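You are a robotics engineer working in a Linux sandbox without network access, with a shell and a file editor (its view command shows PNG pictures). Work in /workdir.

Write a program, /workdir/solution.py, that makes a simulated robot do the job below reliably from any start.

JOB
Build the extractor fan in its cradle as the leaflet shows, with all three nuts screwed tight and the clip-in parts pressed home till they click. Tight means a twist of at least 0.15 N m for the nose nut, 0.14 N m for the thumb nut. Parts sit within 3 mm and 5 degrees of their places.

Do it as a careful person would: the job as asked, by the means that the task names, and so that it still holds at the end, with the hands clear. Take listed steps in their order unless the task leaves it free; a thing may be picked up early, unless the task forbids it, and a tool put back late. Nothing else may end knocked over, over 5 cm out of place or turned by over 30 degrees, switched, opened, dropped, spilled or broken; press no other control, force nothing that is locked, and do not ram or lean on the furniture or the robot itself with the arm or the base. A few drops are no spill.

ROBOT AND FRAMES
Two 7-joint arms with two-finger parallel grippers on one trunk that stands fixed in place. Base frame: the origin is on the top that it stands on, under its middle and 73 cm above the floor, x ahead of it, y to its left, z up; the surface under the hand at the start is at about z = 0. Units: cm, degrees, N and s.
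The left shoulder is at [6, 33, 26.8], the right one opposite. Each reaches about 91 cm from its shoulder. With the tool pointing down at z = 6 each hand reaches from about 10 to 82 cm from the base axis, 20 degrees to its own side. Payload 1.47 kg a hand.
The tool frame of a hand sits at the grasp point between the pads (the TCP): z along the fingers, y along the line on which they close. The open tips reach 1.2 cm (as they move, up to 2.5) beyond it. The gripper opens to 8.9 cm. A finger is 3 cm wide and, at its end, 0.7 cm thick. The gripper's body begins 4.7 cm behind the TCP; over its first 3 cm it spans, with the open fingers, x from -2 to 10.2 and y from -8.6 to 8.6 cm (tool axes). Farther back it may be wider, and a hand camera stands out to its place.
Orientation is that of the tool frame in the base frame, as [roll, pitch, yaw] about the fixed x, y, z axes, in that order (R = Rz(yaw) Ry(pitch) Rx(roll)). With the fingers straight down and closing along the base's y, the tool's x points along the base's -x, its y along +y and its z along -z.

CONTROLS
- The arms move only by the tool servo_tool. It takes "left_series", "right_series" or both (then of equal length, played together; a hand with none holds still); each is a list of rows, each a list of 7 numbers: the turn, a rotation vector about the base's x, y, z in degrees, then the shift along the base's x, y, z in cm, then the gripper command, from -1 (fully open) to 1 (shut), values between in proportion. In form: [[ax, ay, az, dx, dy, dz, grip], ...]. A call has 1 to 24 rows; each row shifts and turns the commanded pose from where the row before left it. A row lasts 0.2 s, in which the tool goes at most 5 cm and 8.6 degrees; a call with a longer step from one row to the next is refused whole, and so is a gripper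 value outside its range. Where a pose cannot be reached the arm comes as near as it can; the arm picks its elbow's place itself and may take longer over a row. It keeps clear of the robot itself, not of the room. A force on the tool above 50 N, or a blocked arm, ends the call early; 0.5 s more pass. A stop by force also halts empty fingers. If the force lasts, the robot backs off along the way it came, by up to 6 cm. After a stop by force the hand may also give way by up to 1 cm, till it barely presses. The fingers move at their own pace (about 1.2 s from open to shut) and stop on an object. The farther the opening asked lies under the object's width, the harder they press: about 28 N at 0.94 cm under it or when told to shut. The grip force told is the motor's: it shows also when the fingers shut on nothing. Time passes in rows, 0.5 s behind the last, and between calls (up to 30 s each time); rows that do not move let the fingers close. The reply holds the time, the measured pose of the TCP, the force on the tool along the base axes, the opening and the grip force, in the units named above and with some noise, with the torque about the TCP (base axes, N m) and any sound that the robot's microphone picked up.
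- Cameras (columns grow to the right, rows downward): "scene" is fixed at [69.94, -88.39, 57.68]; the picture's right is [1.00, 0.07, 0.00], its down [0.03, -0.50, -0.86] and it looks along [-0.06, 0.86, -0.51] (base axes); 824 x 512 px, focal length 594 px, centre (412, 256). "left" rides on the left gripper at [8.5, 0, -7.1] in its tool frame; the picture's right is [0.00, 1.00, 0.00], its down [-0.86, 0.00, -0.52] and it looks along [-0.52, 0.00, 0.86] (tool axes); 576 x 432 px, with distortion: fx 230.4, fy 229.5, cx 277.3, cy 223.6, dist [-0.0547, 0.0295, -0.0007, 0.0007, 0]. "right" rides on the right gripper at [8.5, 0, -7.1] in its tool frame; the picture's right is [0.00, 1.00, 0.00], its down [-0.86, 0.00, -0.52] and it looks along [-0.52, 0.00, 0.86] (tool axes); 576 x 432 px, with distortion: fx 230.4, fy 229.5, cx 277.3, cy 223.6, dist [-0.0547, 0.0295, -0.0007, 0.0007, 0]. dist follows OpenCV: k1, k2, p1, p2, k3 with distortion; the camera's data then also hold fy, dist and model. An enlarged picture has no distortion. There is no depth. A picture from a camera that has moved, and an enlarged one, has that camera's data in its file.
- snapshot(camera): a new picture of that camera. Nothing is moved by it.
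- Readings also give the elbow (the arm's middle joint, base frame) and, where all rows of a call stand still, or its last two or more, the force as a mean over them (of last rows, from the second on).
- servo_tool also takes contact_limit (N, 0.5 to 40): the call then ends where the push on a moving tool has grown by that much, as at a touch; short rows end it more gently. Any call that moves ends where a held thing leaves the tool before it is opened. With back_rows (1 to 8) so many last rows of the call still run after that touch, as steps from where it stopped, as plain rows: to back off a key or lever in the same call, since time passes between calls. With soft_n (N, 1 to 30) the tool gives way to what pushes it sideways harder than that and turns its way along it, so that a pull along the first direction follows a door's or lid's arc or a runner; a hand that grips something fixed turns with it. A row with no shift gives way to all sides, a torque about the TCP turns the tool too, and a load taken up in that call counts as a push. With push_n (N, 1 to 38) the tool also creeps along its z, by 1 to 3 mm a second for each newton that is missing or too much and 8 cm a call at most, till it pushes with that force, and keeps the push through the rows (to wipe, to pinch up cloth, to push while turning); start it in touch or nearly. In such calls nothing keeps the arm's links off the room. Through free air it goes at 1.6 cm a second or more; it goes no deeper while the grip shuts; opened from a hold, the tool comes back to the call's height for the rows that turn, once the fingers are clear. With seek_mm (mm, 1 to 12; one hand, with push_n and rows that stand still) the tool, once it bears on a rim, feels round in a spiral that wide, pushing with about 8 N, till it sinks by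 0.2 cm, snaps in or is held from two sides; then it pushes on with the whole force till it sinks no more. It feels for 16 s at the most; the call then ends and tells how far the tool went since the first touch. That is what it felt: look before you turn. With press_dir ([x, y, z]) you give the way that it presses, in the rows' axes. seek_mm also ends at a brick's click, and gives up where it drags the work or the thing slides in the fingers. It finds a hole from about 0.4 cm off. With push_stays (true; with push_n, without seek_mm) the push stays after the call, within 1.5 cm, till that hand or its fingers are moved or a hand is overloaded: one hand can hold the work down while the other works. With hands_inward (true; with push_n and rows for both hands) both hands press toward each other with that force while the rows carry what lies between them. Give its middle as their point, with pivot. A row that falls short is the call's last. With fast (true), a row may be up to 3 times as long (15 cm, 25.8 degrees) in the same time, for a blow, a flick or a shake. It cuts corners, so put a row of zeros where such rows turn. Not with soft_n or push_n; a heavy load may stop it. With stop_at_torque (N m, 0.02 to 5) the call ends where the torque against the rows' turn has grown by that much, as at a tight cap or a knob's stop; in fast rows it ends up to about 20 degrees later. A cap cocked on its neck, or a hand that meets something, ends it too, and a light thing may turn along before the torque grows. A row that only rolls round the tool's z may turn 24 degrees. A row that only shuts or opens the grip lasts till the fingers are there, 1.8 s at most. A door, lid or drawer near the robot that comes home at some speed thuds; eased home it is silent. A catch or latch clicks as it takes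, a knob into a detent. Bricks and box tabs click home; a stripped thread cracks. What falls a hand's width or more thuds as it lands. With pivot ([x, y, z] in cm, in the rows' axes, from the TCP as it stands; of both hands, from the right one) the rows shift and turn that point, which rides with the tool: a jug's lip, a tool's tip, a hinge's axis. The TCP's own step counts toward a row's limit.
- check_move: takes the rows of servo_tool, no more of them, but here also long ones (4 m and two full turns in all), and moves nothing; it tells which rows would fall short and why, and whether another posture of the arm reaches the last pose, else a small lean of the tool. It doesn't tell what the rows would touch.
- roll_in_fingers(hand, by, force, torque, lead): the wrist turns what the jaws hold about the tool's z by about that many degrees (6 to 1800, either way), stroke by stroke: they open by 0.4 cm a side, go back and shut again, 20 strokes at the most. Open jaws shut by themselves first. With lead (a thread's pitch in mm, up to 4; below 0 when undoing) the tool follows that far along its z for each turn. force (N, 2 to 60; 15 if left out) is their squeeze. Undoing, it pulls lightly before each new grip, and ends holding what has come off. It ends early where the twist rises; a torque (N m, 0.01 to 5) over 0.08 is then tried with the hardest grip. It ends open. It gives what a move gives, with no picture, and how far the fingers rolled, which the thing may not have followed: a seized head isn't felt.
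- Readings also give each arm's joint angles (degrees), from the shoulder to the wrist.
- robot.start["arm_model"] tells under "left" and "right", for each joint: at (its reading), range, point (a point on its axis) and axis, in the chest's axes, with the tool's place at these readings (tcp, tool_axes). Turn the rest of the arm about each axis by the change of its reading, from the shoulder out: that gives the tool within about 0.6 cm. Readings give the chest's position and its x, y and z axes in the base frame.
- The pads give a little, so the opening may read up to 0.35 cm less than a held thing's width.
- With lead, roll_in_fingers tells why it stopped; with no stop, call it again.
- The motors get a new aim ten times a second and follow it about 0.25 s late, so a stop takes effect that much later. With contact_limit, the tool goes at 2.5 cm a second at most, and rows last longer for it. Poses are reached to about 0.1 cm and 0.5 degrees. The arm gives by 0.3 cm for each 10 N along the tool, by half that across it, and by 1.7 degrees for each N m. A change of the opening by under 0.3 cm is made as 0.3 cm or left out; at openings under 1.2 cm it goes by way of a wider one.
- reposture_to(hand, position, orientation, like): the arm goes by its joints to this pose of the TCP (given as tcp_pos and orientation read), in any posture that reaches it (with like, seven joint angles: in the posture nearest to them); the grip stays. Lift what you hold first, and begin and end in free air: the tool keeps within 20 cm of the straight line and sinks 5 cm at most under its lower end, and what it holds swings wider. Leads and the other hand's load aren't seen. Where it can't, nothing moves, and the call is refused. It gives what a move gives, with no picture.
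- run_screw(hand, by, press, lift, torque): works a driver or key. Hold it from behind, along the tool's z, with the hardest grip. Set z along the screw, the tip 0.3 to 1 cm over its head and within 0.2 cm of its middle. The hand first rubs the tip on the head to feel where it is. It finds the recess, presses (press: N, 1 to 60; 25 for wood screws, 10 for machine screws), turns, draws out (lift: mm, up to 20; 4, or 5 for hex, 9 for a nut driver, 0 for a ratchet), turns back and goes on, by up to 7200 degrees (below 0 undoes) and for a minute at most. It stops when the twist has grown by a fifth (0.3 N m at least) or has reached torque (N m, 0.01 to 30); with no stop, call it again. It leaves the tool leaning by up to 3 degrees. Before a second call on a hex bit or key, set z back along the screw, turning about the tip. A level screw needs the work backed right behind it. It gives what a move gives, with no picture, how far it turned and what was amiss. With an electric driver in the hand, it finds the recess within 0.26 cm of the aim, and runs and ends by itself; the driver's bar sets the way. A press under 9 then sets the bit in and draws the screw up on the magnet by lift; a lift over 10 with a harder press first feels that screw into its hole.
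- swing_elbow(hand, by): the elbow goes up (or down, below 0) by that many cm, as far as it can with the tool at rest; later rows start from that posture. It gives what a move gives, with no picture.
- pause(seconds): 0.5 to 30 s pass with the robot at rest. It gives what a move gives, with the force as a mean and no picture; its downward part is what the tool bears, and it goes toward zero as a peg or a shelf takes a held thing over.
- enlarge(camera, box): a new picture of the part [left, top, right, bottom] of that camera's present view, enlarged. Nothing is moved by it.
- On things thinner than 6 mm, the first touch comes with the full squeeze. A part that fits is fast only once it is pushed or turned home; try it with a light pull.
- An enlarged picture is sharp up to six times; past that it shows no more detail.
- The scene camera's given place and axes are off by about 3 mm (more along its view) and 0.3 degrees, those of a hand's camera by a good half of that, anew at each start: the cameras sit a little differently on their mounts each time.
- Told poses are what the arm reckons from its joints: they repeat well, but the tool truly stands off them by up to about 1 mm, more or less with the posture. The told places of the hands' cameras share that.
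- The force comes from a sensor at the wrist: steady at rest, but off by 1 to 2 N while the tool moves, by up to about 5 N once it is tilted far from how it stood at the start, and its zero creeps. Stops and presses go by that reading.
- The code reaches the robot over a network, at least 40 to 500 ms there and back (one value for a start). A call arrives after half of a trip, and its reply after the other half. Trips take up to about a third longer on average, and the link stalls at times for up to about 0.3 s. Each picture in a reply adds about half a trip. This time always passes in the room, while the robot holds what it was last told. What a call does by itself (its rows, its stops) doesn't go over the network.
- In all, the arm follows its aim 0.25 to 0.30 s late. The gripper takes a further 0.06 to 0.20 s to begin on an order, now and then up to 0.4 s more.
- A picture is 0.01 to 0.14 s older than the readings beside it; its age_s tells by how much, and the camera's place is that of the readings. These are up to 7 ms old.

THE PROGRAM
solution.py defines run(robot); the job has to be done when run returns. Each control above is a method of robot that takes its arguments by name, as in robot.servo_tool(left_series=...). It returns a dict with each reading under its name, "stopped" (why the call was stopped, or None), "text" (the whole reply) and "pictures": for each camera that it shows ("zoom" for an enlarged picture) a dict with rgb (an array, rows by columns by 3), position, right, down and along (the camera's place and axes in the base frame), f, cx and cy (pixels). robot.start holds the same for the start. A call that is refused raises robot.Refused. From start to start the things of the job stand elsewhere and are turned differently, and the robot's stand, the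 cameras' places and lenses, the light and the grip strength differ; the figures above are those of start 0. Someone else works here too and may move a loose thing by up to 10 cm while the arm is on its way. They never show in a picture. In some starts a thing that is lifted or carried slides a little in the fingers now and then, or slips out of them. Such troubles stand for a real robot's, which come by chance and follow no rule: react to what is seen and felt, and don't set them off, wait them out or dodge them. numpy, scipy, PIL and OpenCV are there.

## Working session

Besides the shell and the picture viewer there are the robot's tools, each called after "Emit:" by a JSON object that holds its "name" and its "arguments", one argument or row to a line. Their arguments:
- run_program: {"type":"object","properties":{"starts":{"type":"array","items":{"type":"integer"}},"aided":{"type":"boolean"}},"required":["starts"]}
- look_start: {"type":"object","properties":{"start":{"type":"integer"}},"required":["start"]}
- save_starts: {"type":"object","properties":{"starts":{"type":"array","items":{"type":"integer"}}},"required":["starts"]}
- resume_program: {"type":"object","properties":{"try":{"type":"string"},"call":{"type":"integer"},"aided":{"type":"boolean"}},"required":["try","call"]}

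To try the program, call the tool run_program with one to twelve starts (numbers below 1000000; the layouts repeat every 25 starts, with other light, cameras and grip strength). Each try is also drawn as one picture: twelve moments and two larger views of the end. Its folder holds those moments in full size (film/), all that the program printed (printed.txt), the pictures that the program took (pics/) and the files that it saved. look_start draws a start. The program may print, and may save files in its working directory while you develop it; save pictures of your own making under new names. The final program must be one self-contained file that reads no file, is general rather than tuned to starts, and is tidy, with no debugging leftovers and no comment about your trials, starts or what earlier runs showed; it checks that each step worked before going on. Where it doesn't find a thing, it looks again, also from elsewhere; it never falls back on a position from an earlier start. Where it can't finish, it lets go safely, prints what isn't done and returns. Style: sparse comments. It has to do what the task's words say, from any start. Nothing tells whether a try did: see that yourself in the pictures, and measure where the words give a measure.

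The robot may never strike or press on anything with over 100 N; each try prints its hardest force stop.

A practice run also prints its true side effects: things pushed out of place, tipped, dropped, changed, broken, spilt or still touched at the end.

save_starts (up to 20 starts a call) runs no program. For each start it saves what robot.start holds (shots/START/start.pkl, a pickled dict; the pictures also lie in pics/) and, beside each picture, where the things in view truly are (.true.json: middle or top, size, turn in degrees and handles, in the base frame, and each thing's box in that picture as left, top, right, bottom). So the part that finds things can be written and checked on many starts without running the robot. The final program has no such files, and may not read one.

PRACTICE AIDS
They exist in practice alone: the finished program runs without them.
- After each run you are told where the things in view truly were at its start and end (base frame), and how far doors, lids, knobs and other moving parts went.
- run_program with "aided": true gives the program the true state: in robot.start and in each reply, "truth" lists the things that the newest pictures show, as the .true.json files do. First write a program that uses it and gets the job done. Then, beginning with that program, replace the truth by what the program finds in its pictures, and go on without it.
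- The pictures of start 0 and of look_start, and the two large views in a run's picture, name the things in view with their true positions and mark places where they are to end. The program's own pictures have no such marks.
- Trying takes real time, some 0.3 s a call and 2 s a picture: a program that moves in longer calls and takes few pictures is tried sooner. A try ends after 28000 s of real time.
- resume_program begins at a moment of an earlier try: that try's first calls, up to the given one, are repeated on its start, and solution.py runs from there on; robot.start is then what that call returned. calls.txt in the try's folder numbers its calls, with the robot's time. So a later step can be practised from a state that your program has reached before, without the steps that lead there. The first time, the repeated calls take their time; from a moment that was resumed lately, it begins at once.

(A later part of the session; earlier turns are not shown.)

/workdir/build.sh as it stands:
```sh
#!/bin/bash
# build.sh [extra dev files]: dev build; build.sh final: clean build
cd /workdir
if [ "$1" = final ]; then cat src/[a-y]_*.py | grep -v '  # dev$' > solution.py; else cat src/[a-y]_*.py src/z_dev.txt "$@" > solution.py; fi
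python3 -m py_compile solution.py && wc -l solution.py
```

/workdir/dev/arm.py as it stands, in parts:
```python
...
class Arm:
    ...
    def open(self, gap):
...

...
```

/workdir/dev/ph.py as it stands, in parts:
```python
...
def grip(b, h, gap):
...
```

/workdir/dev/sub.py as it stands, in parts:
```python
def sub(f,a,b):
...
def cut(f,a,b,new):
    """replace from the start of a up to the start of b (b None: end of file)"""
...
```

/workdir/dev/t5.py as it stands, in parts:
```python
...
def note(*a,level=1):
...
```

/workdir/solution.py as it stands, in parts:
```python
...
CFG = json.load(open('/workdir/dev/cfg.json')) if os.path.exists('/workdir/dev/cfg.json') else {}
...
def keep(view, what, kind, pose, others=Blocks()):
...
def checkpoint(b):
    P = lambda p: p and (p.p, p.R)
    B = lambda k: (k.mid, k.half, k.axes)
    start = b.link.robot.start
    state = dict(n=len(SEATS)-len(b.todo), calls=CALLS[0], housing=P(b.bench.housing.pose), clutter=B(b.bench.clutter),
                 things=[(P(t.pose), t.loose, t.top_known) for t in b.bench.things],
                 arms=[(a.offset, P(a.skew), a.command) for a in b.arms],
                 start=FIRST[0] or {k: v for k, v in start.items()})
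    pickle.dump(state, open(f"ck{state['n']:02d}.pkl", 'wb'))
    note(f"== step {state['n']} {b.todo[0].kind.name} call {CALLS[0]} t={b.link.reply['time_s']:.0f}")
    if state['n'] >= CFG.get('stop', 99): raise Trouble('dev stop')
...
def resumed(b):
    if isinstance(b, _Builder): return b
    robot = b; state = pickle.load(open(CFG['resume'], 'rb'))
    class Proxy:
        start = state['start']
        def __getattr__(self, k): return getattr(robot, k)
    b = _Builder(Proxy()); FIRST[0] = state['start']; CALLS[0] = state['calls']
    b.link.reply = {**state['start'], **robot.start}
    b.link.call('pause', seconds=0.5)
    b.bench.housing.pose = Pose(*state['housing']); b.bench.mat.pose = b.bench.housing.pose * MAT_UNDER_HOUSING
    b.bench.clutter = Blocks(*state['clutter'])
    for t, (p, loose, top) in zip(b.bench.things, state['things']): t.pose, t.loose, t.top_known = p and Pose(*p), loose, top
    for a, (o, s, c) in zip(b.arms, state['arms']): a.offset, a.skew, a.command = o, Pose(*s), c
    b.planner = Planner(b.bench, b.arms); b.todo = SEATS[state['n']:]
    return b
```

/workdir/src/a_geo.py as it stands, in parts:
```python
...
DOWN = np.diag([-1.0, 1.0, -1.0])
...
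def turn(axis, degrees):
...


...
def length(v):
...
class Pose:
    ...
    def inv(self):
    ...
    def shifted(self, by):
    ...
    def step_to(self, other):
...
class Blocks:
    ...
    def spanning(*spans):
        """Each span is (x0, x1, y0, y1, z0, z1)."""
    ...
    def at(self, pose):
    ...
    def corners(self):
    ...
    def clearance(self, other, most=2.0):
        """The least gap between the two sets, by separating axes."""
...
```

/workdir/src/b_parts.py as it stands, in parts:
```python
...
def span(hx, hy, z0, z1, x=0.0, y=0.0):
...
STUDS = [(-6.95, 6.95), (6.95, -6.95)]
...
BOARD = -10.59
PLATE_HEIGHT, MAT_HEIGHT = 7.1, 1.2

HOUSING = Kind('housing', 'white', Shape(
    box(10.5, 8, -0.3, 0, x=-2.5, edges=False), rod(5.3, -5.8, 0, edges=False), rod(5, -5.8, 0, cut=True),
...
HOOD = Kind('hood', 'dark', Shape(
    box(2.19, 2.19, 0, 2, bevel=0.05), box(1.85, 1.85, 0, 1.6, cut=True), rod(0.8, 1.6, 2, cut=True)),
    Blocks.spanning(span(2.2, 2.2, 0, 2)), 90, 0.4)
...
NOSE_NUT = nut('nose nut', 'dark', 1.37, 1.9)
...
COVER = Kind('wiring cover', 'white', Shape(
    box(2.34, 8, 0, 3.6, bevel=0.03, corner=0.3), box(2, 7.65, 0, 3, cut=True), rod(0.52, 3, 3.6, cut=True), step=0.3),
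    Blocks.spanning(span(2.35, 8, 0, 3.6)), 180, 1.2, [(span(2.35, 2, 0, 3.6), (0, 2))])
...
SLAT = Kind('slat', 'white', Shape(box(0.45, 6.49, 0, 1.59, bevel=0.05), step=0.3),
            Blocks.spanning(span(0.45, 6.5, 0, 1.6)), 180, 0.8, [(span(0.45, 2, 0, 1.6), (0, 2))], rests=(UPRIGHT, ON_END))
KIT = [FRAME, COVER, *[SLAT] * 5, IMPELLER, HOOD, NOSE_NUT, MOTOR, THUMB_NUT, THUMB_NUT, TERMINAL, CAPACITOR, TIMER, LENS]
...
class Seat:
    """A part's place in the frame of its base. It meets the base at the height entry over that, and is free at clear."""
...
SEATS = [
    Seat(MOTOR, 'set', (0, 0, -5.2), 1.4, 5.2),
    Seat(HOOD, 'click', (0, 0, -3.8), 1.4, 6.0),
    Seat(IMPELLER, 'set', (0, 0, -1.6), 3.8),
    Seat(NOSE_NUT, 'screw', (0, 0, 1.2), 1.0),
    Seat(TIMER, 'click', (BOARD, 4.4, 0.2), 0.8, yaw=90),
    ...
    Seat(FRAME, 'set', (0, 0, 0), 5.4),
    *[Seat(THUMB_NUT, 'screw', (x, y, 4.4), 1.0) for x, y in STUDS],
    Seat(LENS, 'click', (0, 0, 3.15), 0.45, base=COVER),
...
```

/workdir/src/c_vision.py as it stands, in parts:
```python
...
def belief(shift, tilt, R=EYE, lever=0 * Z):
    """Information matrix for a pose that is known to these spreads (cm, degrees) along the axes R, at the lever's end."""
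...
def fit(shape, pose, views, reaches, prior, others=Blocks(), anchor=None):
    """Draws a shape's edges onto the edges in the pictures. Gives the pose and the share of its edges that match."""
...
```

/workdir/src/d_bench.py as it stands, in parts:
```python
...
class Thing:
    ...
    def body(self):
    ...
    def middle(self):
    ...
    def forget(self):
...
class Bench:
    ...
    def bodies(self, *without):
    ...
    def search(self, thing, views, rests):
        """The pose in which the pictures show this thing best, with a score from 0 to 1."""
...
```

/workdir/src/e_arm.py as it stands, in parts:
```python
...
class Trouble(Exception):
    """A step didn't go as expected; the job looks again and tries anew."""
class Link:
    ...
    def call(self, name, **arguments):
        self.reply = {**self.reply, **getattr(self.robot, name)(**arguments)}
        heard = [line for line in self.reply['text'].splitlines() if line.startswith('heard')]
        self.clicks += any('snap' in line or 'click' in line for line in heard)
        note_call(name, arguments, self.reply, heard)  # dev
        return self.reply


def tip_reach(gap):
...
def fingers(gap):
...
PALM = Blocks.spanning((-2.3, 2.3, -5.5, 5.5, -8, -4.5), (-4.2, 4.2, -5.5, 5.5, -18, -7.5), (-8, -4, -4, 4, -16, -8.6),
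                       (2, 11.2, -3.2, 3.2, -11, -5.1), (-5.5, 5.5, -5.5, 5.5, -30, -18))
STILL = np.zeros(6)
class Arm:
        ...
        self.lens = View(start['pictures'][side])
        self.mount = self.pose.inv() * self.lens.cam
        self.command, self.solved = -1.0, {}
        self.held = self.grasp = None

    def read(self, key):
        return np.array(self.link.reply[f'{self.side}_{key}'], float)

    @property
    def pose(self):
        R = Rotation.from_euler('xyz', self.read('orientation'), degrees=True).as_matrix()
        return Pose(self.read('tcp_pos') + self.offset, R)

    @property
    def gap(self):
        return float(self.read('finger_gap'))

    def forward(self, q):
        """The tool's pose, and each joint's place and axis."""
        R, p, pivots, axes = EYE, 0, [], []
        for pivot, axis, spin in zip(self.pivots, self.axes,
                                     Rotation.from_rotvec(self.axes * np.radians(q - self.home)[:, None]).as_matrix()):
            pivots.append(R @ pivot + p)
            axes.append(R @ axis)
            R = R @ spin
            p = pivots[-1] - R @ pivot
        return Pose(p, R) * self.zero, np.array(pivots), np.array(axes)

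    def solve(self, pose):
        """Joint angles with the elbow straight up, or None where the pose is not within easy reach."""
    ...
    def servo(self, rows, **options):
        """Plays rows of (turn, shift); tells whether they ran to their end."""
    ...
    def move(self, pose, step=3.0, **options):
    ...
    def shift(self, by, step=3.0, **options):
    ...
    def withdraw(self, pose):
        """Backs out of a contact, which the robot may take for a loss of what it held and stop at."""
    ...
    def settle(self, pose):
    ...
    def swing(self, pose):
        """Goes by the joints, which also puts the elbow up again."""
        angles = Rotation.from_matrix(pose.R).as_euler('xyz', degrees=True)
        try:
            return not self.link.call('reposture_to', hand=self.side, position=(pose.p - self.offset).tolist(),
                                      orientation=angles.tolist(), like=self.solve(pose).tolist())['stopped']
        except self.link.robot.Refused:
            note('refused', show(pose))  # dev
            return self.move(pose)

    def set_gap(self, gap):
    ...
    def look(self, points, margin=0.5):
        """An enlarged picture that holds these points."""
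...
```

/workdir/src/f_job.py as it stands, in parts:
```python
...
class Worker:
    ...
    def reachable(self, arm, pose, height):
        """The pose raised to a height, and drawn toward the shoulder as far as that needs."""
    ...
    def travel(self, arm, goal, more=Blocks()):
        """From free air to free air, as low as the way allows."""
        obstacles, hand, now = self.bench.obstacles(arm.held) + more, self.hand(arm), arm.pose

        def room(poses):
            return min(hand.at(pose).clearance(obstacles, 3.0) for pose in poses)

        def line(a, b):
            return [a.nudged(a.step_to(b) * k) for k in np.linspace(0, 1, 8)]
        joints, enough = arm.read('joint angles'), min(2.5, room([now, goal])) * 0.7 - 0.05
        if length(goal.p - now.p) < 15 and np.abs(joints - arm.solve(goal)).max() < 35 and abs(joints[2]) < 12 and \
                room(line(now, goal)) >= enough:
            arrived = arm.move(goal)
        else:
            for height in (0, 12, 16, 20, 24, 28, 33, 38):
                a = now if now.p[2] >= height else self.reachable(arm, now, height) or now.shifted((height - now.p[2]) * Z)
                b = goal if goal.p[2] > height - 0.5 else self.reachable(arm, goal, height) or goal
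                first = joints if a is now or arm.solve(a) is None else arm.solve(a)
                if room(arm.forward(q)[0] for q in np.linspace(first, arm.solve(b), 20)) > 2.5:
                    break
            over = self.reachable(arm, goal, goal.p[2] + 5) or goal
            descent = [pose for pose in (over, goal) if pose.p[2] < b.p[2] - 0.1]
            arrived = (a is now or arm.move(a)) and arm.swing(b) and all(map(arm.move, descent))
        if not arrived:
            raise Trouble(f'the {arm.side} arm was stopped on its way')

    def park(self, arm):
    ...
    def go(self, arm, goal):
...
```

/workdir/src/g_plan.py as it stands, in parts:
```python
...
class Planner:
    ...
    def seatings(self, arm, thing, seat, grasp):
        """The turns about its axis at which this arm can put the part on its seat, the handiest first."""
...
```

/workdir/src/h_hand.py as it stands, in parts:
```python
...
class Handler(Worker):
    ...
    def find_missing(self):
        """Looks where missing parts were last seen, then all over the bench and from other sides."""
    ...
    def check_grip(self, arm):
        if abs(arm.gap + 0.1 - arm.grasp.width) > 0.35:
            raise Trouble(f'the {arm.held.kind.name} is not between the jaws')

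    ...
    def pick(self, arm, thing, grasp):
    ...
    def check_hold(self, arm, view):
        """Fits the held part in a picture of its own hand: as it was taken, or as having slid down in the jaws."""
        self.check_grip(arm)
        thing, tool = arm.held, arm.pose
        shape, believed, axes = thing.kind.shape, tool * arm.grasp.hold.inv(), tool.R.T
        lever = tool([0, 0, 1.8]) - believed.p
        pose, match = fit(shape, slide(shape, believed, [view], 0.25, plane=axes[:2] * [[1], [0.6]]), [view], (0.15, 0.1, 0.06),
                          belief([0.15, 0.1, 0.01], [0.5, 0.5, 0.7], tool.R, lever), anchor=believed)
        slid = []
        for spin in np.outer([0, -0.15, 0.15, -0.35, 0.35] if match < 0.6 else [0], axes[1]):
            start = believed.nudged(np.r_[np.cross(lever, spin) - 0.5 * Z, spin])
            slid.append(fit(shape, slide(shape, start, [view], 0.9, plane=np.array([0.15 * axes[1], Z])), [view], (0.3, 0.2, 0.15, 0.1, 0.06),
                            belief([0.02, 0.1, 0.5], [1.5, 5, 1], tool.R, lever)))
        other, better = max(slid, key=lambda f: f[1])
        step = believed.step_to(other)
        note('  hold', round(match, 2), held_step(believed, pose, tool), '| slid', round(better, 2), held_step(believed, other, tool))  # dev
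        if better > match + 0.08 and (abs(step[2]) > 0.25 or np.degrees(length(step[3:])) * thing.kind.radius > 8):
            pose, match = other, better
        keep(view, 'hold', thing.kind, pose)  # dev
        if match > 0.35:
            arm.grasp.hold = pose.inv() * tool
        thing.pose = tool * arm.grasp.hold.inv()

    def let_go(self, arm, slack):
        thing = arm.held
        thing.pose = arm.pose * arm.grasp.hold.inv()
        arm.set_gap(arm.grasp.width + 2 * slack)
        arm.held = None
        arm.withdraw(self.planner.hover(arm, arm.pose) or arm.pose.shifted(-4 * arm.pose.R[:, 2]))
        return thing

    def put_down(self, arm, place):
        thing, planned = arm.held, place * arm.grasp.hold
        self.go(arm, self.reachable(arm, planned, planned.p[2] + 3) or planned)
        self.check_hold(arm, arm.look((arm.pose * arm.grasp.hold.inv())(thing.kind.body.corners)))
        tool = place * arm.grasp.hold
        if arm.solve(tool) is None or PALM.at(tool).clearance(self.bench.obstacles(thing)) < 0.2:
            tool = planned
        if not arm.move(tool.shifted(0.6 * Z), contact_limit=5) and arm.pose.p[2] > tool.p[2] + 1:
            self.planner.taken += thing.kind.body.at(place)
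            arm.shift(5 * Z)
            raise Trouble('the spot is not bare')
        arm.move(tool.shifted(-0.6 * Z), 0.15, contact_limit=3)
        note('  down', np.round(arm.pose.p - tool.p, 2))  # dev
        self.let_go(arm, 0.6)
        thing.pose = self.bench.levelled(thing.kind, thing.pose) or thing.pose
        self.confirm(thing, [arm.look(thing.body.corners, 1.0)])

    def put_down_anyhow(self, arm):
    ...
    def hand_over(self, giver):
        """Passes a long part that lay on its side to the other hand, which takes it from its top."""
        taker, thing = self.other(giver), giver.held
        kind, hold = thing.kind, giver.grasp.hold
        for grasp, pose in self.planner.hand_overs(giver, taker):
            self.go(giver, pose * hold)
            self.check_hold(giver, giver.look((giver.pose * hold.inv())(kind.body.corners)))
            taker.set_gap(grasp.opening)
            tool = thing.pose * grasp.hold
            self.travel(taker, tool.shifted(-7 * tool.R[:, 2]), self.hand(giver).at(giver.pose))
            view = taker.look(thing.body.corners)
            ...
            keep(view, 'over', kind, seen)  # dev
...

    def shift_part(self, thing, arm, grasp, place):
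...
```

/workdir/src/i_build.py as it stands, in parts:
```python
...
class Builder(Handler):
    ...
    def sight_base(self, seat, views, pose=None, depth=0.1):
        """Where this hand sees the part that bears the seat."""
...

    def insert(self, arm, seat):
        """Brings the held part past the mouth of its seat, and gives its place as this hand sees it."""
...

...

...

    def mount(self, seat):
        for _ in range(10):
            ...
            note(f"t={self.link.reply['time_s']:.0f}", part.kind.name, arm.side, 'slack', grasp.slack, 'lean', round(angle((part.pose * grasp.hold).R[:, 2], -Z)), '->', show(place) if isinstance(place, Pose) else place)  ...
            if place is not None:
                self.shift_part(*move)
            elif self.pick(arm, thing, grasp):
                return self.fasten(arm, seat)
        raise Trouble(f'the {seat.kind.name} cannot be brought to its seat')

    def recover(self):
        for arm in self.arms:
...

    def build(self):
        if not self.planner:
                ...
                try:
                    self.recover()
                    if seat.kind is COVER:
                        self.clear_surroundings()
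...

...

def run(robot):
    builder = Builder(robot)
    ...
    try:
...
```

View /workdir/runs/022_start3/film.png

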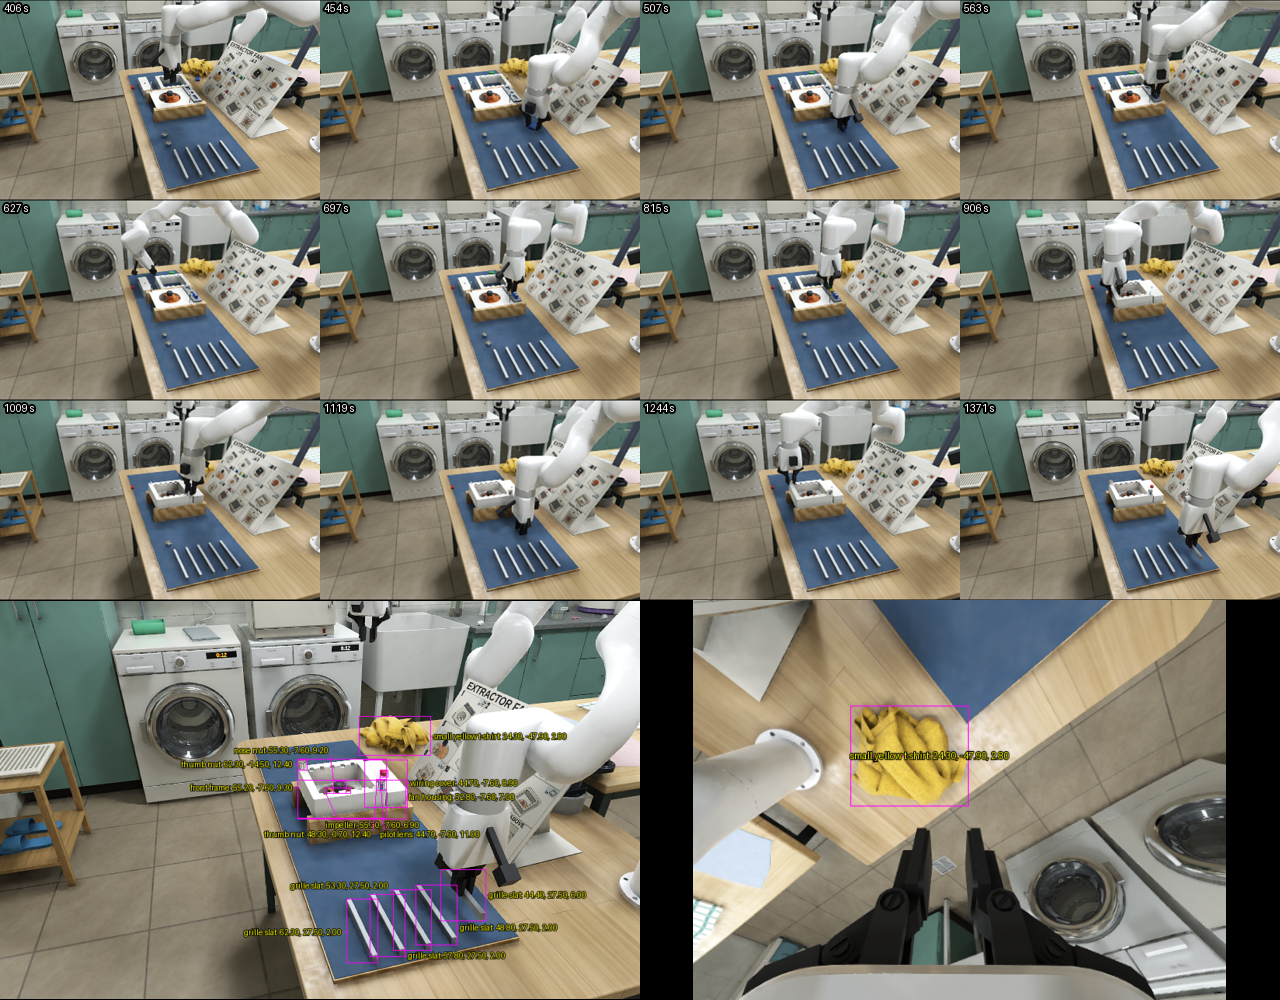

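```bash
cd /workdir && cat dev/sub.py && cat > /tmp/ed.py <<'EOF'
exec(open('/workdir/dev/sub.py').read())
sub('b_parts.py', "Blocks.spanning(span(0.45, 6.5, 0, 1.6)), 180, 0.8,", "Blocks.spanning(span(0.45, 6.5, 0, 1.6)), 180, 0.9,")
sub('b_parts.py', "Seat(NOSE_NUT, 'screw', (0, 0, 1.2), 1.0)", "Seat(NOSE_NUT, 'screw', (0, 0, 1.2), 1.1)")
sub('b_parts.py', "(x, y, 4.4), 1.0) for x, y in STUDS", "(x, y, 4.4), 1.2) for x, y in STUDS")
sub('e_arm.py', """        self.reply = {**self.reply, **getattr(self.robot, name)(**arguments)}
""", """        try:
            self.reply = {**self.reply, **getattr(self.robot, name)(**arguments)}
        except self.robot.Refused as reason:
            raise Trouble(f'{name} was refused: {reason}') from None
""")
sub('e_arm.py', "except self.link.robot.Refused:", "except Trouble:")
sub('f_job.py', '''        obstacles, hand, now = self.bench''', '''        if goal is None or arm.solve(goal) is None:
            raise Trouble(f'the {arm.side} arm does not reach that far')
        obstacles, hand, now = self.bench''')
cut('i_build.py', "    def insert(self, arm, seat):", "    def mount(self, seat):", '''    def insert(self, arm, seat, turned):
        """Brings the held part past the mouth of its seat, and gives its place as this hand sees it."""
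        thing, base, offset = arm.held, self.bench.base(seat), seat.pose * turned

        def tool(height):
            return (seen * offset).shifted(height * Z) * arm.grasp.hold

        def height():
            return arm.pose.p[2] - tool(0).p[2]

        def inside():
            return height() < seat.entry - (0.14 if seat.fix == 'click' else 0.35) or self.link.clicks > clicks

        def close_up():
            points = np.r_[arm.carried(thing.kind.body.corners), (seen * offset)(thing.kind.body.corners)]
            return arm.look(points, 1.0)
        seen, clicks = base.pose, self.link.clicks
        self.go(arm, self.reachable(arm, tool(seat.clear + 1.5), 0) or tool(seat.clear + 0.5))
        view = close_up()
        self.check_hold(arm, view)
        wide = arm.look(base.body.corners)
        seen = self.sight_base(seat, [wide, view])
        if PALM.at(tool(0)).clearance(self.bench.obstacles(thing)) < 0.2 or arm.solve(tool(0)) is None or \\
                fingers(arm.gap).at(tool(0)).clearance(self.bench.bodies(thing)) < -0.15:
            raise Trouble(f'the {thing.kind.name} has slid too far in the jaws')
        arm.move(tool(seat.clear + 0.4), contact_limit=10)
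        for attempt in range(5):
            if not arm.move(tool(seat.entry + 0.25), 0.5, contact_limit=6) and height() > seat.entry + 0.5:
                break
            arm.settle(tool(seat.entry + 0.25))
            arm.shift(-(seat.entry + 0.4) * Z, 0.15, contact_limit=4)
            note('  lowered', round(height(), 2), 'of', seat.entry, np.round((arm.pose.p - tool(0).p)[:2], 2))  # dev
            self.check_grip(arm)
            touch = height()
            if not inside() and seat.fix == 'click':
                self.push(arm, 1.0, 10)
                note('  firmer', round(height(), 2), np.round((arm.pose.p - tool(0).p)[:2], 2))  # dev
            if not inside() and attempt:
                arm.servo([STILL] * 2, push_n=10, seek_mm=1 + attempt)
                note('  sought', round(height(), 2), np.round((arm.pose.p - tool(0).p)[:2], 2), self.link.reply['text'][-330:].replace('\\n', ' | '))  # dev
            if inside():
                return seen * offset
            # On the rim the part's height is known, so a picture gives the sideways error alone.
            arm.grasp.hold = arm.grasp.hold.shifted(np.clip(touch - seat.entry, -0.3, 0.3) * Z)
            arm.shift(0.3 * Z)
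            view = close_up()
            self.check_hold(arm, view)
            seen = self.sight_base(seat, [view], seen, 0.01)
        arm.move(tool(seat.clear + 1.5))
        raise Trouble(f'the {thing.kind.name} does not go in')

    def push(self, arm, depth, force):
        arm.shift(-depth * Z, 0.1, contact_limit=force)
        note('  pushed', force, np.round(arm.pose.p, 2), arm.read('ft_force'))  # dev

    def press(self, arm, thing, along, hardest):
        """Presses a part home with the fingertips, that far along its y from its middle."""
        gap = 2.0 if thing.kind is HOOD else 0.0
        spot = thing.middle + along * thing.pose.R[:, 1]
        tool = Pose([*spot[:2], thing.body.corners[:, 2].max() + tip_reach(gap)], arm.pose.R)
        arm.set_gap(gap)
        arm.move(tool.shifted(1.2 * Z), contact_limit=10)
        self.push(arm, 2.8, 40)
        if hardest:
            self.push(arm, 0.5, 9)
        arm.withdraw(tool.shifted(6 * Z))

    def screw(self, arm, place):
        """Runs a nut down in long strokes, then tightens it with the hardest grip."""
        height, lowest = arm.pose.p[2] - 0.05, (place * arm.grasp.hold).p[2]
        arm.shift(-0.1 * Z)
        for _ in range(22):
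            rows = int((arm.sign * arm.read('joint angles')[6] + 120) // 20)
            free = arm.servo([[0, 0, -20, 0, 0, -PITCH / 18]] * rows, stop_at_torque=0.1)
            note('  stroke', rows, np.round(arm.carried.p - place.p, 2), arm.read('ft_force'), arm.read('wrist_torque'))  # dev
            self.check_grip(arm)
            if free:
                height = max(height - rows * PITCH / 18, lowest - 0.05)
            else:
                reply = self.link.call('roll_in_fingers', hand=arm.side, by=180, force=15, torque=TIGHT, lead=10 * PITCH)
                note('  roll', np.round(arm.carried.p - place.p, 2), reply['stopped'])  # dev
                if 'torque asked' in (reply['stopped'] or ''):
                    return
            arm.set_gap(arm.grasp.width + 0.8)
            arm.servo([[0, 0, 24, 0, 0, 0]] * int((120 - arm.sign * arm.read('joint angles')[6]) // 24))
            arm.settle(Pose([*place.p[:2], height], turn(Z, Pose(R=arm.pose.R @ DOWN).yaw) @ DOWN))
            arm.set_gap(0)
        raise Trouble(f'the {arm.held.kind.name} does not get tight')

    def verify(self, arm, thing, proud):
        """Checks in a picture that the part stands at its place, no more than that much too high."""
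        view = arm.look(thing.body.corners, 1.0)
        pose, match = fit(thing.kind.shape, thing.pose, [view], (0.4, 0.25, 0.15, 0.08), belief([0.05, 0.05, 0.4], [2, 2, 2]),
                          self.bench.bodies(thing))
        error = thing.pose.step_to(pose)
        note('  verify', round(match, 2), np.round(error[:3], 2), np.round(np.degrees(error[3:]), 1))  # dev
        keep(view, 'verify', thing.kind, pose, self.bench.bodies(thing))  # dev
        if match < 0.5:
            thing.forget()
        elif length(error[:2]) > 0.3 or error[2] > proud or pose.tilt > 5:
            thing.pose = pose
        else:
            return
        raise Trouble(f'the {thing.kind.name} does not sit in its place')

    def fasten(self, arm, seat, turned):
        clicks = self.link.clicks
        place = self.insert(arm, seat, turned)
        if seat.fix == 'screw':
            self.screw(arm, place)
        else:
            self.push(arm, seat.entry + 0.8, 26 if seat.fix == 'click' else 8)
        thing = self.let_go(arm, 0.25)
        thing.pose = place
        if seat.fix != 'click':
            self.verify(arm, thing, 0.25)
        for attempt, along in enumerate((0, 0, 4, -4) if thing.kind in (SLAT, COVER) else (0, 0, 0)):
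            if seat.fix == 'click' and self.link.clicks == clicks:
                self.verify(arm, thing, seat.entry - 0.1)
                self.press(arm, thing, along, attempt > 0)
        if seat.fix == 'click' and self.link.clicks == clicks:
            raise Trouble(f'the {thing.kind.name} has not clicked')
        if seat.fix == 'click': self.verify(arm, thing, 0.25)  # dev
        thing.loose = False

''')
sub('i_build.py', """            if place is not None:
                self.shift_part(*move)
            elif self.pick(arm, thing, grasp):
                return self.fasten(arm, seat)
""", """            if place is not None:
                self.shift_part(*move)
                continue
            turned = self.planner.seatings(arm, thing, seat, grasp)[0]
            if self.pick(arm, thing, grasp):
                return self.fasten(arm, seat, turned)
""")
cut('i_build.py', "    def recover(self):", "    def build(self):", '''    def empty_hands(self):
        for arm in self.arms:
            if arm.held:
                arm.set_gap(0)
                if arm.holds:
                    self.put_down_anyhow(arm)
                else:
                    self.let_go(arm, 0.6).forget()

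''')
sub('i_build.py', "                    self.recover()\n", "                    self.empty_hands()\n                    self.find_missing()\n")
s = open('/workdir/src/i_build.py').read()
s = s[:s.index('def run(robot):')].rstrip() + '''

    def finish(self):
        for _ in range(3):
            try:
                self.empty_hands()
                return [self.park(arm) for arm in self.arms]
            except Trouble as trouble:
                print(f'While letting go: {trouble}.')


def run(robot):
    builder = Builder(robot)
    builder = resumed(builder)  # dev
    try:
        builder.build()
    except Trouble as trouble:
        print(f'Stopped: {trouble}. Not fitted:', ', '.join(seat.kind.name for seat in builder.todo))
    finally:
        builder.finish()
'''
open('/workdir/src/i_build.py', 'w').write(s)
sub('b_parts.py', "PLATE_HEIGHT, MAT_HEIGHT = 7.1, 1.2\n", "PLATE_HEIGHT, MAT_HEIGHT = 7.1, 1.2\nPITCH, TIGHT = 0.1, 0.25\n")
sub('e_arm.py', '''    def forward(self, q):''', '''    @property
    def holds(self):
        return abs(self.gap + 0.1 - self.grasp.width) < 0.35

    @property
    def carried(self):
        """The pose of the part in the jaws."""
        return self.pose * self.grasp.hold.inv()

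    def forward(self, q):''')
sub('h_hand.py', "        if abs(arm.gap + 0.1 - arm.grasp.width) > 0.35:", "        if not arm.holds:")
import re
p='/workdir/src/h_hand.py'; s=open(p).read()
s=s.replace("(arm.pose * arm.grasp.hold.inv())(", "arm.carried(").replace("arm.pose * arm.grasp.hold.inv()", "arm.carried").replace("(giver.pose * hold.inv())(", "giver.carried(").replace("thing.pose = tool * arm.grasp.hold.inv()","thing.pose = arm.carried")
open(p,'w').write(s)
sub('z_dev.txt', "    if isinstance(b, _Builder): return b\n", "    if isinstance(b, _Builder):\n        if 'only' in CFG: b.todo = [SEATS[i] for i in CFG['only']]\n        return b\n")
sub('z_dev.txt', "state = dict(n=len(SEATS)-len(b.todo),", "state = dict(n=SEATS.index(b.todo[0]),")
sub('z_dev.txt', "b.todo = SEATS[state['n']:]", "b.todo = [SEATS[i] for i in CFG.get('only', range(len(SEATS))) if i >= state['n']]")
EOF
python3 /tmp/ed.py && ./build.sh && echo '{"only":[0,1,2,8,12,13,14,15,16]}' > dev/cfg.json
```

```text
def sub(f,a,b):
    f='/workdir/src/'+f if '/' not in f else f
    s=open(f).read(); assert s.count(a)==1,(f,a,s.count(a)); open(f,'w').write(s.replace(a,b))
def cut(f,a,b,new):
    """replace from the start of a up to the start of b (b None: end of file)"""
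    f='/workdir/src/'+f if '/' not in f else f
    s=open(f).read(); assert s.count(a)==1,(f,a,s.count(a)); i=s.index(a); j=s.index(b,i+1) if b else len(s)
    open(f,'w').write(s[:i]+new+s[j:])
1718 solution.py
```

```bash
cd /workdir && cat > /tmp/ed.py <<'EOF'
exec(open('/workdir/dev/sub.py').read())
sub('i_build.py', '''        arm.move(tool.shifted(1.2 * Z), contact_limit=10)
        self.push(arm, 2.8, 40)
        if hardest:
            self.push(arm, 0.5, 9)
''', '''        arm.move(tool.shifted(1.2 * Z), contact_limit=10)
        arm.move(tool.shifted(0.1 * Z), 0.3, contact_limit=5)
        arm.shift(-2.35 * Z, 0.1, **({} if hardest else {'contact_limit': 38}))
        note('  pressed', np.round(arm.pose.p - tool.p, 2), arm.read('ft_force'), self.link.reply['stopped'])  # dev
''')
sub('i_build.py', "self.push(arm, seat.entry + 0.8, 26 if", "self.push(arm, 1.9, 26 if")
EOF
python3 /tmp/ed.py && ./build.sh
```

```text
1718 solution.py
```

Emit:
{"name": "run_program", "arguments": {
  "starts": [0,1,2,5,11,8]
}}

```text
start 0: the program ran to its end; ended at 628 s after 344 calls; force stops 0; side effects: none; picture: runs/023_start0/film.png
truly, at the start (base frame, cm): fan motor middle [67.7, 27.2, 4.9], turned 98.0 degrees; impeller middle [41.5, 14.4, 2.6], turned 9.0 degrees; front frame middle [47.3, -29.5, 3.4], turned 90.0 degrees; motor hood middle [52.5, 14.9, 2.2], turned 24.0 degrees; nose nut middle [69.0, 8.3, 2.2], turned 140.0 degrees; terminal block middle [39.1, -10.1, 2.0], turned 23.0 degrees; capacitor middle [35.6, -32.7, 0.9], turned 48.0 degrees; timer module middle [67.8, -13.0, 1.8], turned -31.0 degrees; wiring cover middle [64.6, -25.8, 3.0], turned -121.0 degrees; pilot lens middle [66.3, -40.5, 2.0], turned -75.0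 degrees; thumb nut middle [63.3, 12.0, 2.1], turned 90.0 degrees; thumb nut middle [60.5, 17.4, 2.1], turned 105.0 degrees; grille slat middle [62.3, 27.5, 2.0], turned 90.0 degrees; grille slat middle [57.8, 27.5, 2.0], turned 90.0 degrees; grille slat middle [51.7, 30.3, 1.7], turned -96.0 degrees; grille slat middle [48.8, 27.5, 2.0], turned 90.0 degrees
truly, at the end (base frame, cm): fan motor middle [55.3, -7.6, 5.6], turned 0.0 degrees; impeller middle [55.3, -7.6, 6.9], turned -35.0 degrees; front frame middle [55.2, -7.6, 9.3], turned 90.0 degrees; motor hood middle [55.3, -7.6, 4.3], turned -89.0 degrees; nose nut middle [69.0, 8.3, 2.2], turned 140.0 degrees; terminal block middle [39.1, -10.1, 2.0], turned 23.0 degrees; capacitor middle [35.6, -32.7, 0.9], turned 48.0 degrees; timer module middle [67.8, -13.0, 1.8], turned -31.0 degrees; wiring cover middle [64.6, -25.8, 3.0], turned -121.0 degrees; pilot lens middle [66.3, -40.5, 2.0], turned -75.0 degrees; thumb nut middle [63.3, 12.0, 2.1], turned 90.0 degrees; thumb nut middle [60.5, 17.4, 2.1], turned 105.0 degrees; grille slat middle [57.7, -7.6, 11.6], turned -90.0 degrees; grille slat middle [55.2, -7.6, 11.6], turned -90.0 degrees; grille slat middle [60.2, -7.6, 11.6], turned -90.0 degrees; grille slat middle [52.7, -7.6, 11.6], turned -90.0 degrees

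start 1: the program ran to its end; ended at 647 s after 361 calls; force stops 0; side effects: none; picture: runs/023_start1/film.png
truly, at the start (base frame, cm): fan motor middle [72.3, -6.0, 4.0], turned 29.0 degrees; impeller middle [35.5, 26.0, 2.2], turned 165.0 degrees; front frame middle [49.1, -31.8, 3.4], turned 87.0 degrees; motor hood middle [54.3, 14.2, 2.2], turned -11.0 degrees; nose nut middle [70.7, 15.5, 1.0], turned -64.0 degrees; terminal block middle [42.0, -44.0, 2.0], turned -72.0 degrees; capacitor middle [38.7, -17.6, 2.1], turned -86.0 degrees; timer module middle [55.8, -19.8, 1.8], turned -58.0 degrees; wiring cover middle [65.4, -40.1, 3.0], turned 66.0 degrees; pilot lens middle [36.3, -33.9, 0.8], turned -63.0 degrees; thumb nut middle [63.3, 12.0, 2.1], turned 90.0 degrees; thumb nut middle [63.3, 17.2, 2.1], turned 90.0 degrees; grille slat middle [62.3, 27.5, 2.0], turned 90.0 degrees; grille slat middle [56.0, 24.6, 1.7], turned 91.0 degrees; grille slat middle [53.3, 27.5, 2.0], turned 90.0 degrees; grille slat middle [48.8, 27.5, 2.0], turned 90.0 degrees
truly, at the end (base frame, cm): fan motor middle [55.3, -7.6, 5.6], turned -90.0 degrees; impeller middle [55.3, -7.6, 6.9], turned 119.0 degrees; front frame middle [55.2, -7.5, 9.3], turned -90.0 degrees; motor hood middle [55.3, -7.6, 4.3], turned -180.0 degrees; nose nut middle [70.7, 15.5, 1.0], turned -64.0 degrees; terminal block middle [42.0, -44.0, 2.0], turned -72.0 degrees; capacitor middle [38.7, -17.7, 2.1], turned -86.0 degrees; timer module middle [55.8, -19.8, 1.8], turned -58.0 degrees; wiring cover middle [65.4, -40.1, 3.0], turned 66.0 degrees; pilot lens middle [36.3, -33.9, 0.8], turned -63.0 degrees; thumb nut middle [63.3, 12.0, 2.1], turned 90.0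 degrees; thumb nut middle [63.3, 17.2, 2.1], turned 90.0 degrees; grille slat middle [57.7, -7.5, 11.6], turned -90.0 degrees; grille slat middle [48.2, 24.5, 1.7], turned 91.0 degrees; grille slat middle [55.2, -7.5, 11.6], turned -90.0 degrees; grille slat middle [52.7, -7.5, 11.6], turned -90.0 degrees
Stopped: the hands cannot meet to turn the slat. Not fitted: slat

start 2: the program ran to its end; ended at 651 s after 344 calls; force stops 0; side effects: none; picture: runs/023_start2/film.png
truly, at the start (base frame, cm): fan motor middle [72.3, 33.0, 4.1], turned 101.0 degrees; impeller middle [44.2, 9.7, 2.6], turned -160.0 degrees; front frame middle [49.5, -27.9, 3.4], turned -101.0 degrees; motor hood middle [54.8, 16.0, 2.2], turned 90.0 degrees; nose nut middle [53.4, 7.5, 2.2], turned -166.0 degrees; terminal block middle [70.1, -42.8, 1.6], turned 179.0 degrees; capacitor middle [57.9, -42.6, 2.1], turned -119.0 degrees; timer module middle [38.0, -43.7, 1.8], turned -99.0 degrees; wiring cover middle [67.6, -27.8, 3.0], turned -82.0 degrees; pilot lens middle [46.1, -41.2, 2.0], turned 58.0 degrees; thumb nut middle [63.4, 14.7, 2.1], turned -13.0 degrees; thumb nut middle [56.7, 21.3, 2.1], turned 84.0 degrees; grille slat middle [62.3, 27.5, 2.0], turned 90.0 degrees; grille slat middle [58.8, 30.7, 1.7], turned -94.0 degrees; grille slat middle [53.3, 27.5, 2.0], turned 90.0 degrees; grille slat middle [48.8, 27.5, 2.0], turned 90.0 degrees
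truly, at the end (base frame, cm): fan motor middle [55.3, -7.6, 5.6], turned 1.0 degrees; impeller middle [55.3, -7.6, 6.9], turned 171.0 degrees; front frame middle [55.3, -7.7, 9.3], turned 90.0 degrees; motor hood middle [55.3, -7.6, 4.3], turned 1.0 degrees; nose nut middle [53.4, 7.5, 2.2], turned -166.0 degrees; terminal block middle [70.1, -42.8, 1.6], turned 180.0 degrees; capacitor middle [58.0, -42.6, 2.1], turned -119.0 degrees; timer module middle [38.0, -43.7, 1.8], turned -99.0 degrees; wiring cover middle [67.6, -27.8, 3.0], turned -82.0 degrees; pilot lens middle [46.1, -41.2, 2.0], turned 58.0 degrees; thumb nut middle [63.4, 14.7, 2.1], turned -13.0 degrees; thumb nut middle [56.7, 21.3, 2.1], turned 84.0 degrees; grille slat middle [57.8, -7.7, 11.6], turned -90.0 degrees; grille slat middle [46.2, 26.4, 1.7], turned -93.0 degrees; grille slat middle [55.3, -7.7, 11.6], turned -90.0 degrees; grille slat middle [52.8, -7.6, 11.6], turned -90.0 degrees
Stopped: the hands cannot meet to turn the slat. Not fitted: slat

start 5: the program ran to its end; ended at 487 s after 309 calls; force stops 0; side effects: none; picture: runs/023_start5/film.png
truly, at the start (base frame, cm): fan motor middle [72.2, 9.6, 4.0], turned -66.0 degrees; impeller middle [42.0, 11.5, 2.6], turned -73.0 degrees; front frame middle [47.3, -29.5, 3.4], turned 90.0 degrees; motor hood middle [54.8, 16.0, 2.2], turned 90.0 degrees; nose nut middle [69.1, 25.9, 2.2], turned -15.0 degrees; terminal block middle [39.3, -44.0, 2.0], turned 66.0 degrees; capacitor middle [67.4, -27.6, 2.1], turned 62.0 degrees; timer module middle [65.2, -44.0, 1.8], turned -42.0 degrees; wiring cover middle [62.3, -29.5, 3.0], turned 90.0 degrees; pilot lens middle [48.8, -40.3, 2.0], turned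 -4.0 degrees; thumb nut middle [63.3, 12.0, 2.1], turned 90.0 degrees; thumb nut middle [59.8, 17.1, 2.1], turned 7.0 degrees; grille slat middle [62.3, 27.5, 2.0], turned 90.0 degrees; grille slat middle [58.7, 31.3, 1.7], turned -88.0 degrees; grille slat middle [53.3, 27.5, 2.0], turned 90.0 degrees; grille slat middle [48.8, 27.5, 2.0], turned 90.0 degrees
truly, at the end (base frame, cm): fan motor middle [55.3, -7.5, 5.6], turned 180.0 degrees; impeller middle [55.3, -7.5, 6.9], turned -137.0 degrees; front frame middle [55.2, -7.5, 9.3], turned 90.0 degrees; motor hood middle [55.3, -7.5, 4.3], turned -91.0 degrees; nose nut middle [69.1, 25.9, 2.2], turned -15.0 degrees; terminal block middle [39.3, -44.0, 2.0], turned 66.0 degrees; capacitor middle [67.5, -27.5, 2.1], turned 62.0 degrees; timer module middle [65.2, -44.0, 1.8], turned -42.0 degrees; wiring cover middle [62.3, -29.5, 3.0], turned 90.0 degrees; pilot lens middle [48.8, -40.3, 2.0], turned -4.0 degrees; thumb nut middle [63.3, 12.0, 2.1], turned 90.0 degrees; thumb nut middle [59.8, 17.1, 2.1], turned 7.0 degrees; grille slat middle [55.2, -7.5, 11.6], turned -90.0 degrees; grille slat middle [53.2, 26.4, 1.7], turned -89.0 degrees; grille slat middle [52.7, -7.5, 11.6], turned -90.0 degrees; grille slat middle [50.2, -7.5, 11.6], turned -90.0 degrees
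Stopped: the hands cannot meet to turn the slat. Not fitted: slat, slat

start 11: the program ran to its end; ended at 638 s after 323 calls; force stops 0; side effects: none; picture: runs/023_start11/film.png
truly, at the start (base frame, cm): fan motor middle [72.3, 21.8, 4.1], turned -14.0 degrees; impeller middle [43.8, 11.5, 2.6], turned 90.0 degrees; front frame middle [47.3, -29.5, 3.4], turned 90.0 degrees; motor hood middle [57.8, 16.5, 2.2], turned -141.0 degrees; nose nut middle [70.5, 0.3, 1.6], turned -33.0 degrees; terminal block middle [38.9, -44.6, 2.0], turned 142.0 degrees; capacitor middle [34.1, -34.3, 0.9], turned -3.0 degrees; timer module middle [69.9, -39.7, 1.5], turned -128.0 degrees; wiring cover middle [68.3, -25.9, 3.0], turned -65.0 degrees; pilot lens middle [59.0, -42.6, 2.0], turned 119.0 degrees; thumb nut middle [63.3, 12.0, 2.1], turned 90.0 degrees; thumb nut middle [63.3, 17.2, 2.1], turned 90.0 degrees; grille slat middle [62.3, 27.5, 2.0], turned 90.0 degrees; grille slat middle [57.8, 27.5, 2.0], turned 90.0 degrees; grille slat middle [53.5, 30.5, 1.7], turned 90.0 degrees; grille slat middle [48.8, 27.5, 2.0], turned 90.0 degrees
truly, at the end (base frame, cm): fan motor middle [55.4, -7.6, 5.6], turned -180.0 degrees; impeller middle [55.4, -7.6, 6.9], turned 16.0 degrees; front frame middle [55.2, -7.5, 9.3], turned 90.0 degrees; motor hood middle [55.3, -7.5, 4.3], turned 90.0 degrees; nose nut middle [70.5, 0.3, 1.6], turned -32.0 degrees; terminal block middle [39.0, -44.6, 2.0], turned 142.0 degrees; capacitor middle [34.1, -34.3, 0.9], turned -3.0 degrees; timer module middle [70.0, -39.8, 1.5], turned -128.0 degrees; wiring cover middle [68.3, -25.9, 3.0], turned -65.0 degrees; pilot lens middle [59.0, -42.6, 2.0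], turned 119.0 degrees; thumb nut middle [63.3, 12.0, 2.1], turned 90.0 degrees; thumb nut middle [63.3, 17.2, 2.1], turned 90.0 degrees; grille slat middle [57.7, -7.5, 11.6], turned -90.0 degrees; grille slat middle [55.2, -7.5, 11.6], turned -90.0 degrees; grille slat middle [48.2, 26.5, 1.7], turned 90.0 degrees; grille slat middle [52.7, -7.5, 11.6], turned -90.0 degrees
Stopped: the hands cannot meet to turn the slat. Not fitted: slat

start 8: the program ran to its end; ended at 499 s after 300 calls; force stops 0; side effects: none; picture: runs/023_start8/film.png
truly, at the start (base frame, cm): fan motor middle [68.1, 20.5, 4.9], turned -175.0 degrees; impeller middle [36.3, 26.9, 2.4], turned 92.0 degrees; front frame middle [47.3, -29.5, 3.4], turned 90.0 degrees; motor hood middle [52.3, 15.9, 2.2], turned -1.0 degrees; nose nut middle [65.2, 7.1, 2.2], turned 45.0 degrees; terminal block middle [61.1, -43.9, 2.0], turned 154.0 degrees; capacitor middle [68.1, -35.4, 2.1], turned 137.0 degrees; timer module middle [67.7, -27.3, 1.8], turned 1.0 degrees; wiring cover middle [62.3, -29.5, 3.0], turned 90.0 degrees; pilot lens middle [68.3, -14.9, 2.0], turned 91.0 degrees; thumb nut middle [44.9, 12.1, 2.1], turned 118.0 degrees; thumb nut middle [59.5, 15.2, 2.1], turned -166.0 degrees; grille slat middle [62.3, 27.5, 2.0], turned 90.0 degrees; grille slat middle [57.8, 27.5, 2.0], turned 90.0 degrees; grille slat middle [53.3, 27.5, 2.0], turned 90.0 degrees; grille slat middle [48.8, 27.5, 2.0], turned 90.0 degrees
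truly, at the end (base frame, cm): fan motor middle [55.3, -7.6, 5.6], turned -180.0 degrees; impeller middle [55.4, -7.6, 6.9], turned 17.0 degrees; front frame middle [55.4, -7.6, 9.3], turned 90.0 degrees; motor hood middle [55.3, -7.6, 4.3], turned -89.0 degrees; nose nut middle [65.2, 7.1, 2.2], turned 45.0 degrees; terminal block middle [61.1, -43.9, 2.0], turned 154.0 degrees; capacitor middle [68.0, -35.3, 2.1], turned 138.0 degrees; timer module middle [67.7, -27.3, 1.8], turned 1.0 degrees; wiring cover middle [62.3, -29.5, 3.0], turned 90.0 degrees; pilot lens middle [68.3, -14.9, 2.0], turned 91.0 degrees; thumb nut middle [44.9, 12.1, 2.1], turned 118.0 degrees; thumb nut middle [59.5, 15.2, 2.1], turned -166.0 degrees; grille slat middle [60.4, -7.6, 11.6], turned -90.0 degrees; grille slat middle [57.9, -7.6, 11.6], turned -90.0 degrees; grille slat middle [55.4, -7.6, 11.6], turned -90.0 degrees; grille slat middle [52.9, -7.6, 11.6], turned -90.0 degrees
```

```bash
cd /workdir; cat > dev/lg.py <<'EOF'
"""lg.py run-prefix [starts] : compact digest of logs"""
import sys,glob,re
pre=sys.argv[1]; only=[a for a in sys.argv[2:] if a.isdigit()]
for d in sorted(glob.glob(f'/workdir/runs/{pre}_start*'),key=lambda d:int(d.split('start')[-1])):
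    n=d.split('start')[-1]
    if only and n not in only: continue
    print('#####',n); step=''; shown=''
    for l in open(d+'/log.txt'):
        l=l.rstrip()
        if l.startswith('=='): step=l; continue
        m=re.match(r'\s+(confirm|hold|base|verify|found)\D*?([\d.]+)',l)
        odd=('TROUBLE' in l or 'stopped' in l and 'torque asked' not in l and 'against the' not in l or 'sought' in l or 'pressed' in l or 'firmer' in l or 'hand-over' in l or 'refused' in l
             or 'heard' in l and 'snap' not in l or (l.startswith('found') and step))
        if m and float(m.group(2))<0.6: odd=True
        if l.startswith('found') and float(re.search(r' ([\d.]+) ',l+' ').group(1))<0.65: odd=True
        m=re.match(r'\s+lowered ([-\d.]+) of ([\d.]+)',l)
        if m and float(m.group(1))>float(m.group(2))-0.14: odd=True
        m=re.match(r'\s+hold ([\d.]+).*slid ([\d.]+) \[(.*?)\] \[(.*?)\]',l)
        if m and float(m.group(2))>float(m.group(1))+0.08 and max(abs(float(v)) for v in m.group(3).split())>0.25: odd=True
        if odd:
            if step!=shown: print(step); shown=step
            print(l[:230])
    print('last:',step)
EOF
python3 dev/lg.py 023
```

```text
##### 0
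== step 1 hood call 66 t=144
  pressed [ 0.1  -0.4   0.05] [-12.2   7.3  33.7] None
== step 16 slat call 246 t=457
    stopped: servo_tool stopped in row 2 (right hand): the arm was blocked; the commanded pose is now the measured one
TROUBLE the right arm was stopped on its way
    stopped: servo_tool stopped in row 2 (right hand): the arm was blocked; the commanded pose is now the measured one
TROUBLE the right arm was stopped on its way
last: == step 16 slat call 246 t=457
##### 1
== step 1 hood call 96 t=186
  lowered 1.39 of 1.4 [0.03 0.06]
  firmer 1.39 [0.04 0.06]
  lowered 1.39 of 1.4 [ 0.06 -0.02]
  firmer 1.39 [0.14 0.01]
  sought 0.12 [0.11 0.05] 8, 43.8, 28.3] | right_elbow: [22.6, -24.72, 50.0] | right joints allow a turn about the tool's z of: [180.0, -240.0] | the right tool went since the first touch: [0.03, 0.03, 0.0] | chest position: [-0.0
== step 13 slat call 226 t=428
  pressed [0.07 0.03 0.11] [-0.3  0.2  0.8] stopped in row 24 (left hand): the force on the tool changed by as much as was asked; the commanded pose now lies on the row's line, as far along as the tool got
== step 16 slat call 299 t=554
TROUBLE the hands cannot meet to turn the slat
TROUBLE the hands cannot meet to turn the slat
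TROUBLE the hands cannot meet to turn the slat
TROUBLE the hands cannot meet to turn the slat
last: == step 16 slat call 299 t=554
##### 2
== step 0 motor call 43 t=95
  hold 0.69 [ 0.11 -0.11  0.  ] [ 0.5 -0.1  0.4] | slid 0.91 [-0.17 -0.04  0.39] [-0.   0.3 -0.4]
== step 2 impeller call 113 t=237
TROUBLE the impeller is not between the jaws
found impeller 0.82 [46.8  14.19  1.23] [ 0.   0.  -0.4]
== step 15 slat call 248 t=491
  lowered 0.6 of 0.7 [ 0.01 -0.05]
  firmer 0.58 [ 0.01 -0.04]
== step 16 slat call 282 t=550
TROUBLE the hands cannot meet to turn the slat
TROUBLE the hands cannot meet to turn the slat
TROUBLE the hands cannot meet to turn the slat
TROUBLE the hands cannot meet to turn the slat
last: == step 16 slat call 282 t=550
##### 5
== step 1 hood call 87 t=165
  pressed [ 0.06 -0.03 -0.  ] [-2.4 -2.9  4.6] stopped in row 23 (right hand): the force on the tool changed by as much as was asked; the commanded pose now lies on the row's line, as far along as the tool got
    stopped: servo_tool stopped in row 2 (right hand): the held thing left the tool; the commanded pose is now the measured one
== step 12 slat call 166 t=289
TROUBLE the slat is not between the jaws
found slat 0.88 [41.96 21.75  1.65] [ 175.4   90.  -179.7]
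== step 15 slat call 248 t=408
TROUBLE the hands cannot meet to turn the slat
TROUBLE the hands cannot meet to turn the slat
TROUBLE the hands cannot meet to turn the slat
TROUBLE the hands cannot meet to turn the slat
last: == step 15 slat call 248 t=408
##### 8
== step 1 hood call 77 t=145
  pressed [ 0.03 -0.36  0.03] [-11.8   5.8  31.1] None
== step 8 front frame call 152 t=269
  hold 0.52 [-0.02  0.14 -0.  ] [ 0.1 -0.4  0.2] | slid 0.93 [-0.03  0.06  0.59] [ 0.2 -0.2  0.3]
== step 12 slat call 178 t=309
  lowered 0.77 of 0.7 [0.06 0.01]
  firmer 0.74 [ 0.04 -0.02]
last: == step 16 slat call 276 t=460
##### 11
== step 16 slat call 262 t=530
TROUBLE the hands cannot meet to turn the slat
TROUBLE the hands cannot meet to turn the slat
TROUBLE the hands cannot meet to turn the slat
TROUBLE the hands cannot meet to turn the slat
last: == step 16 slat call 262 t=530
```

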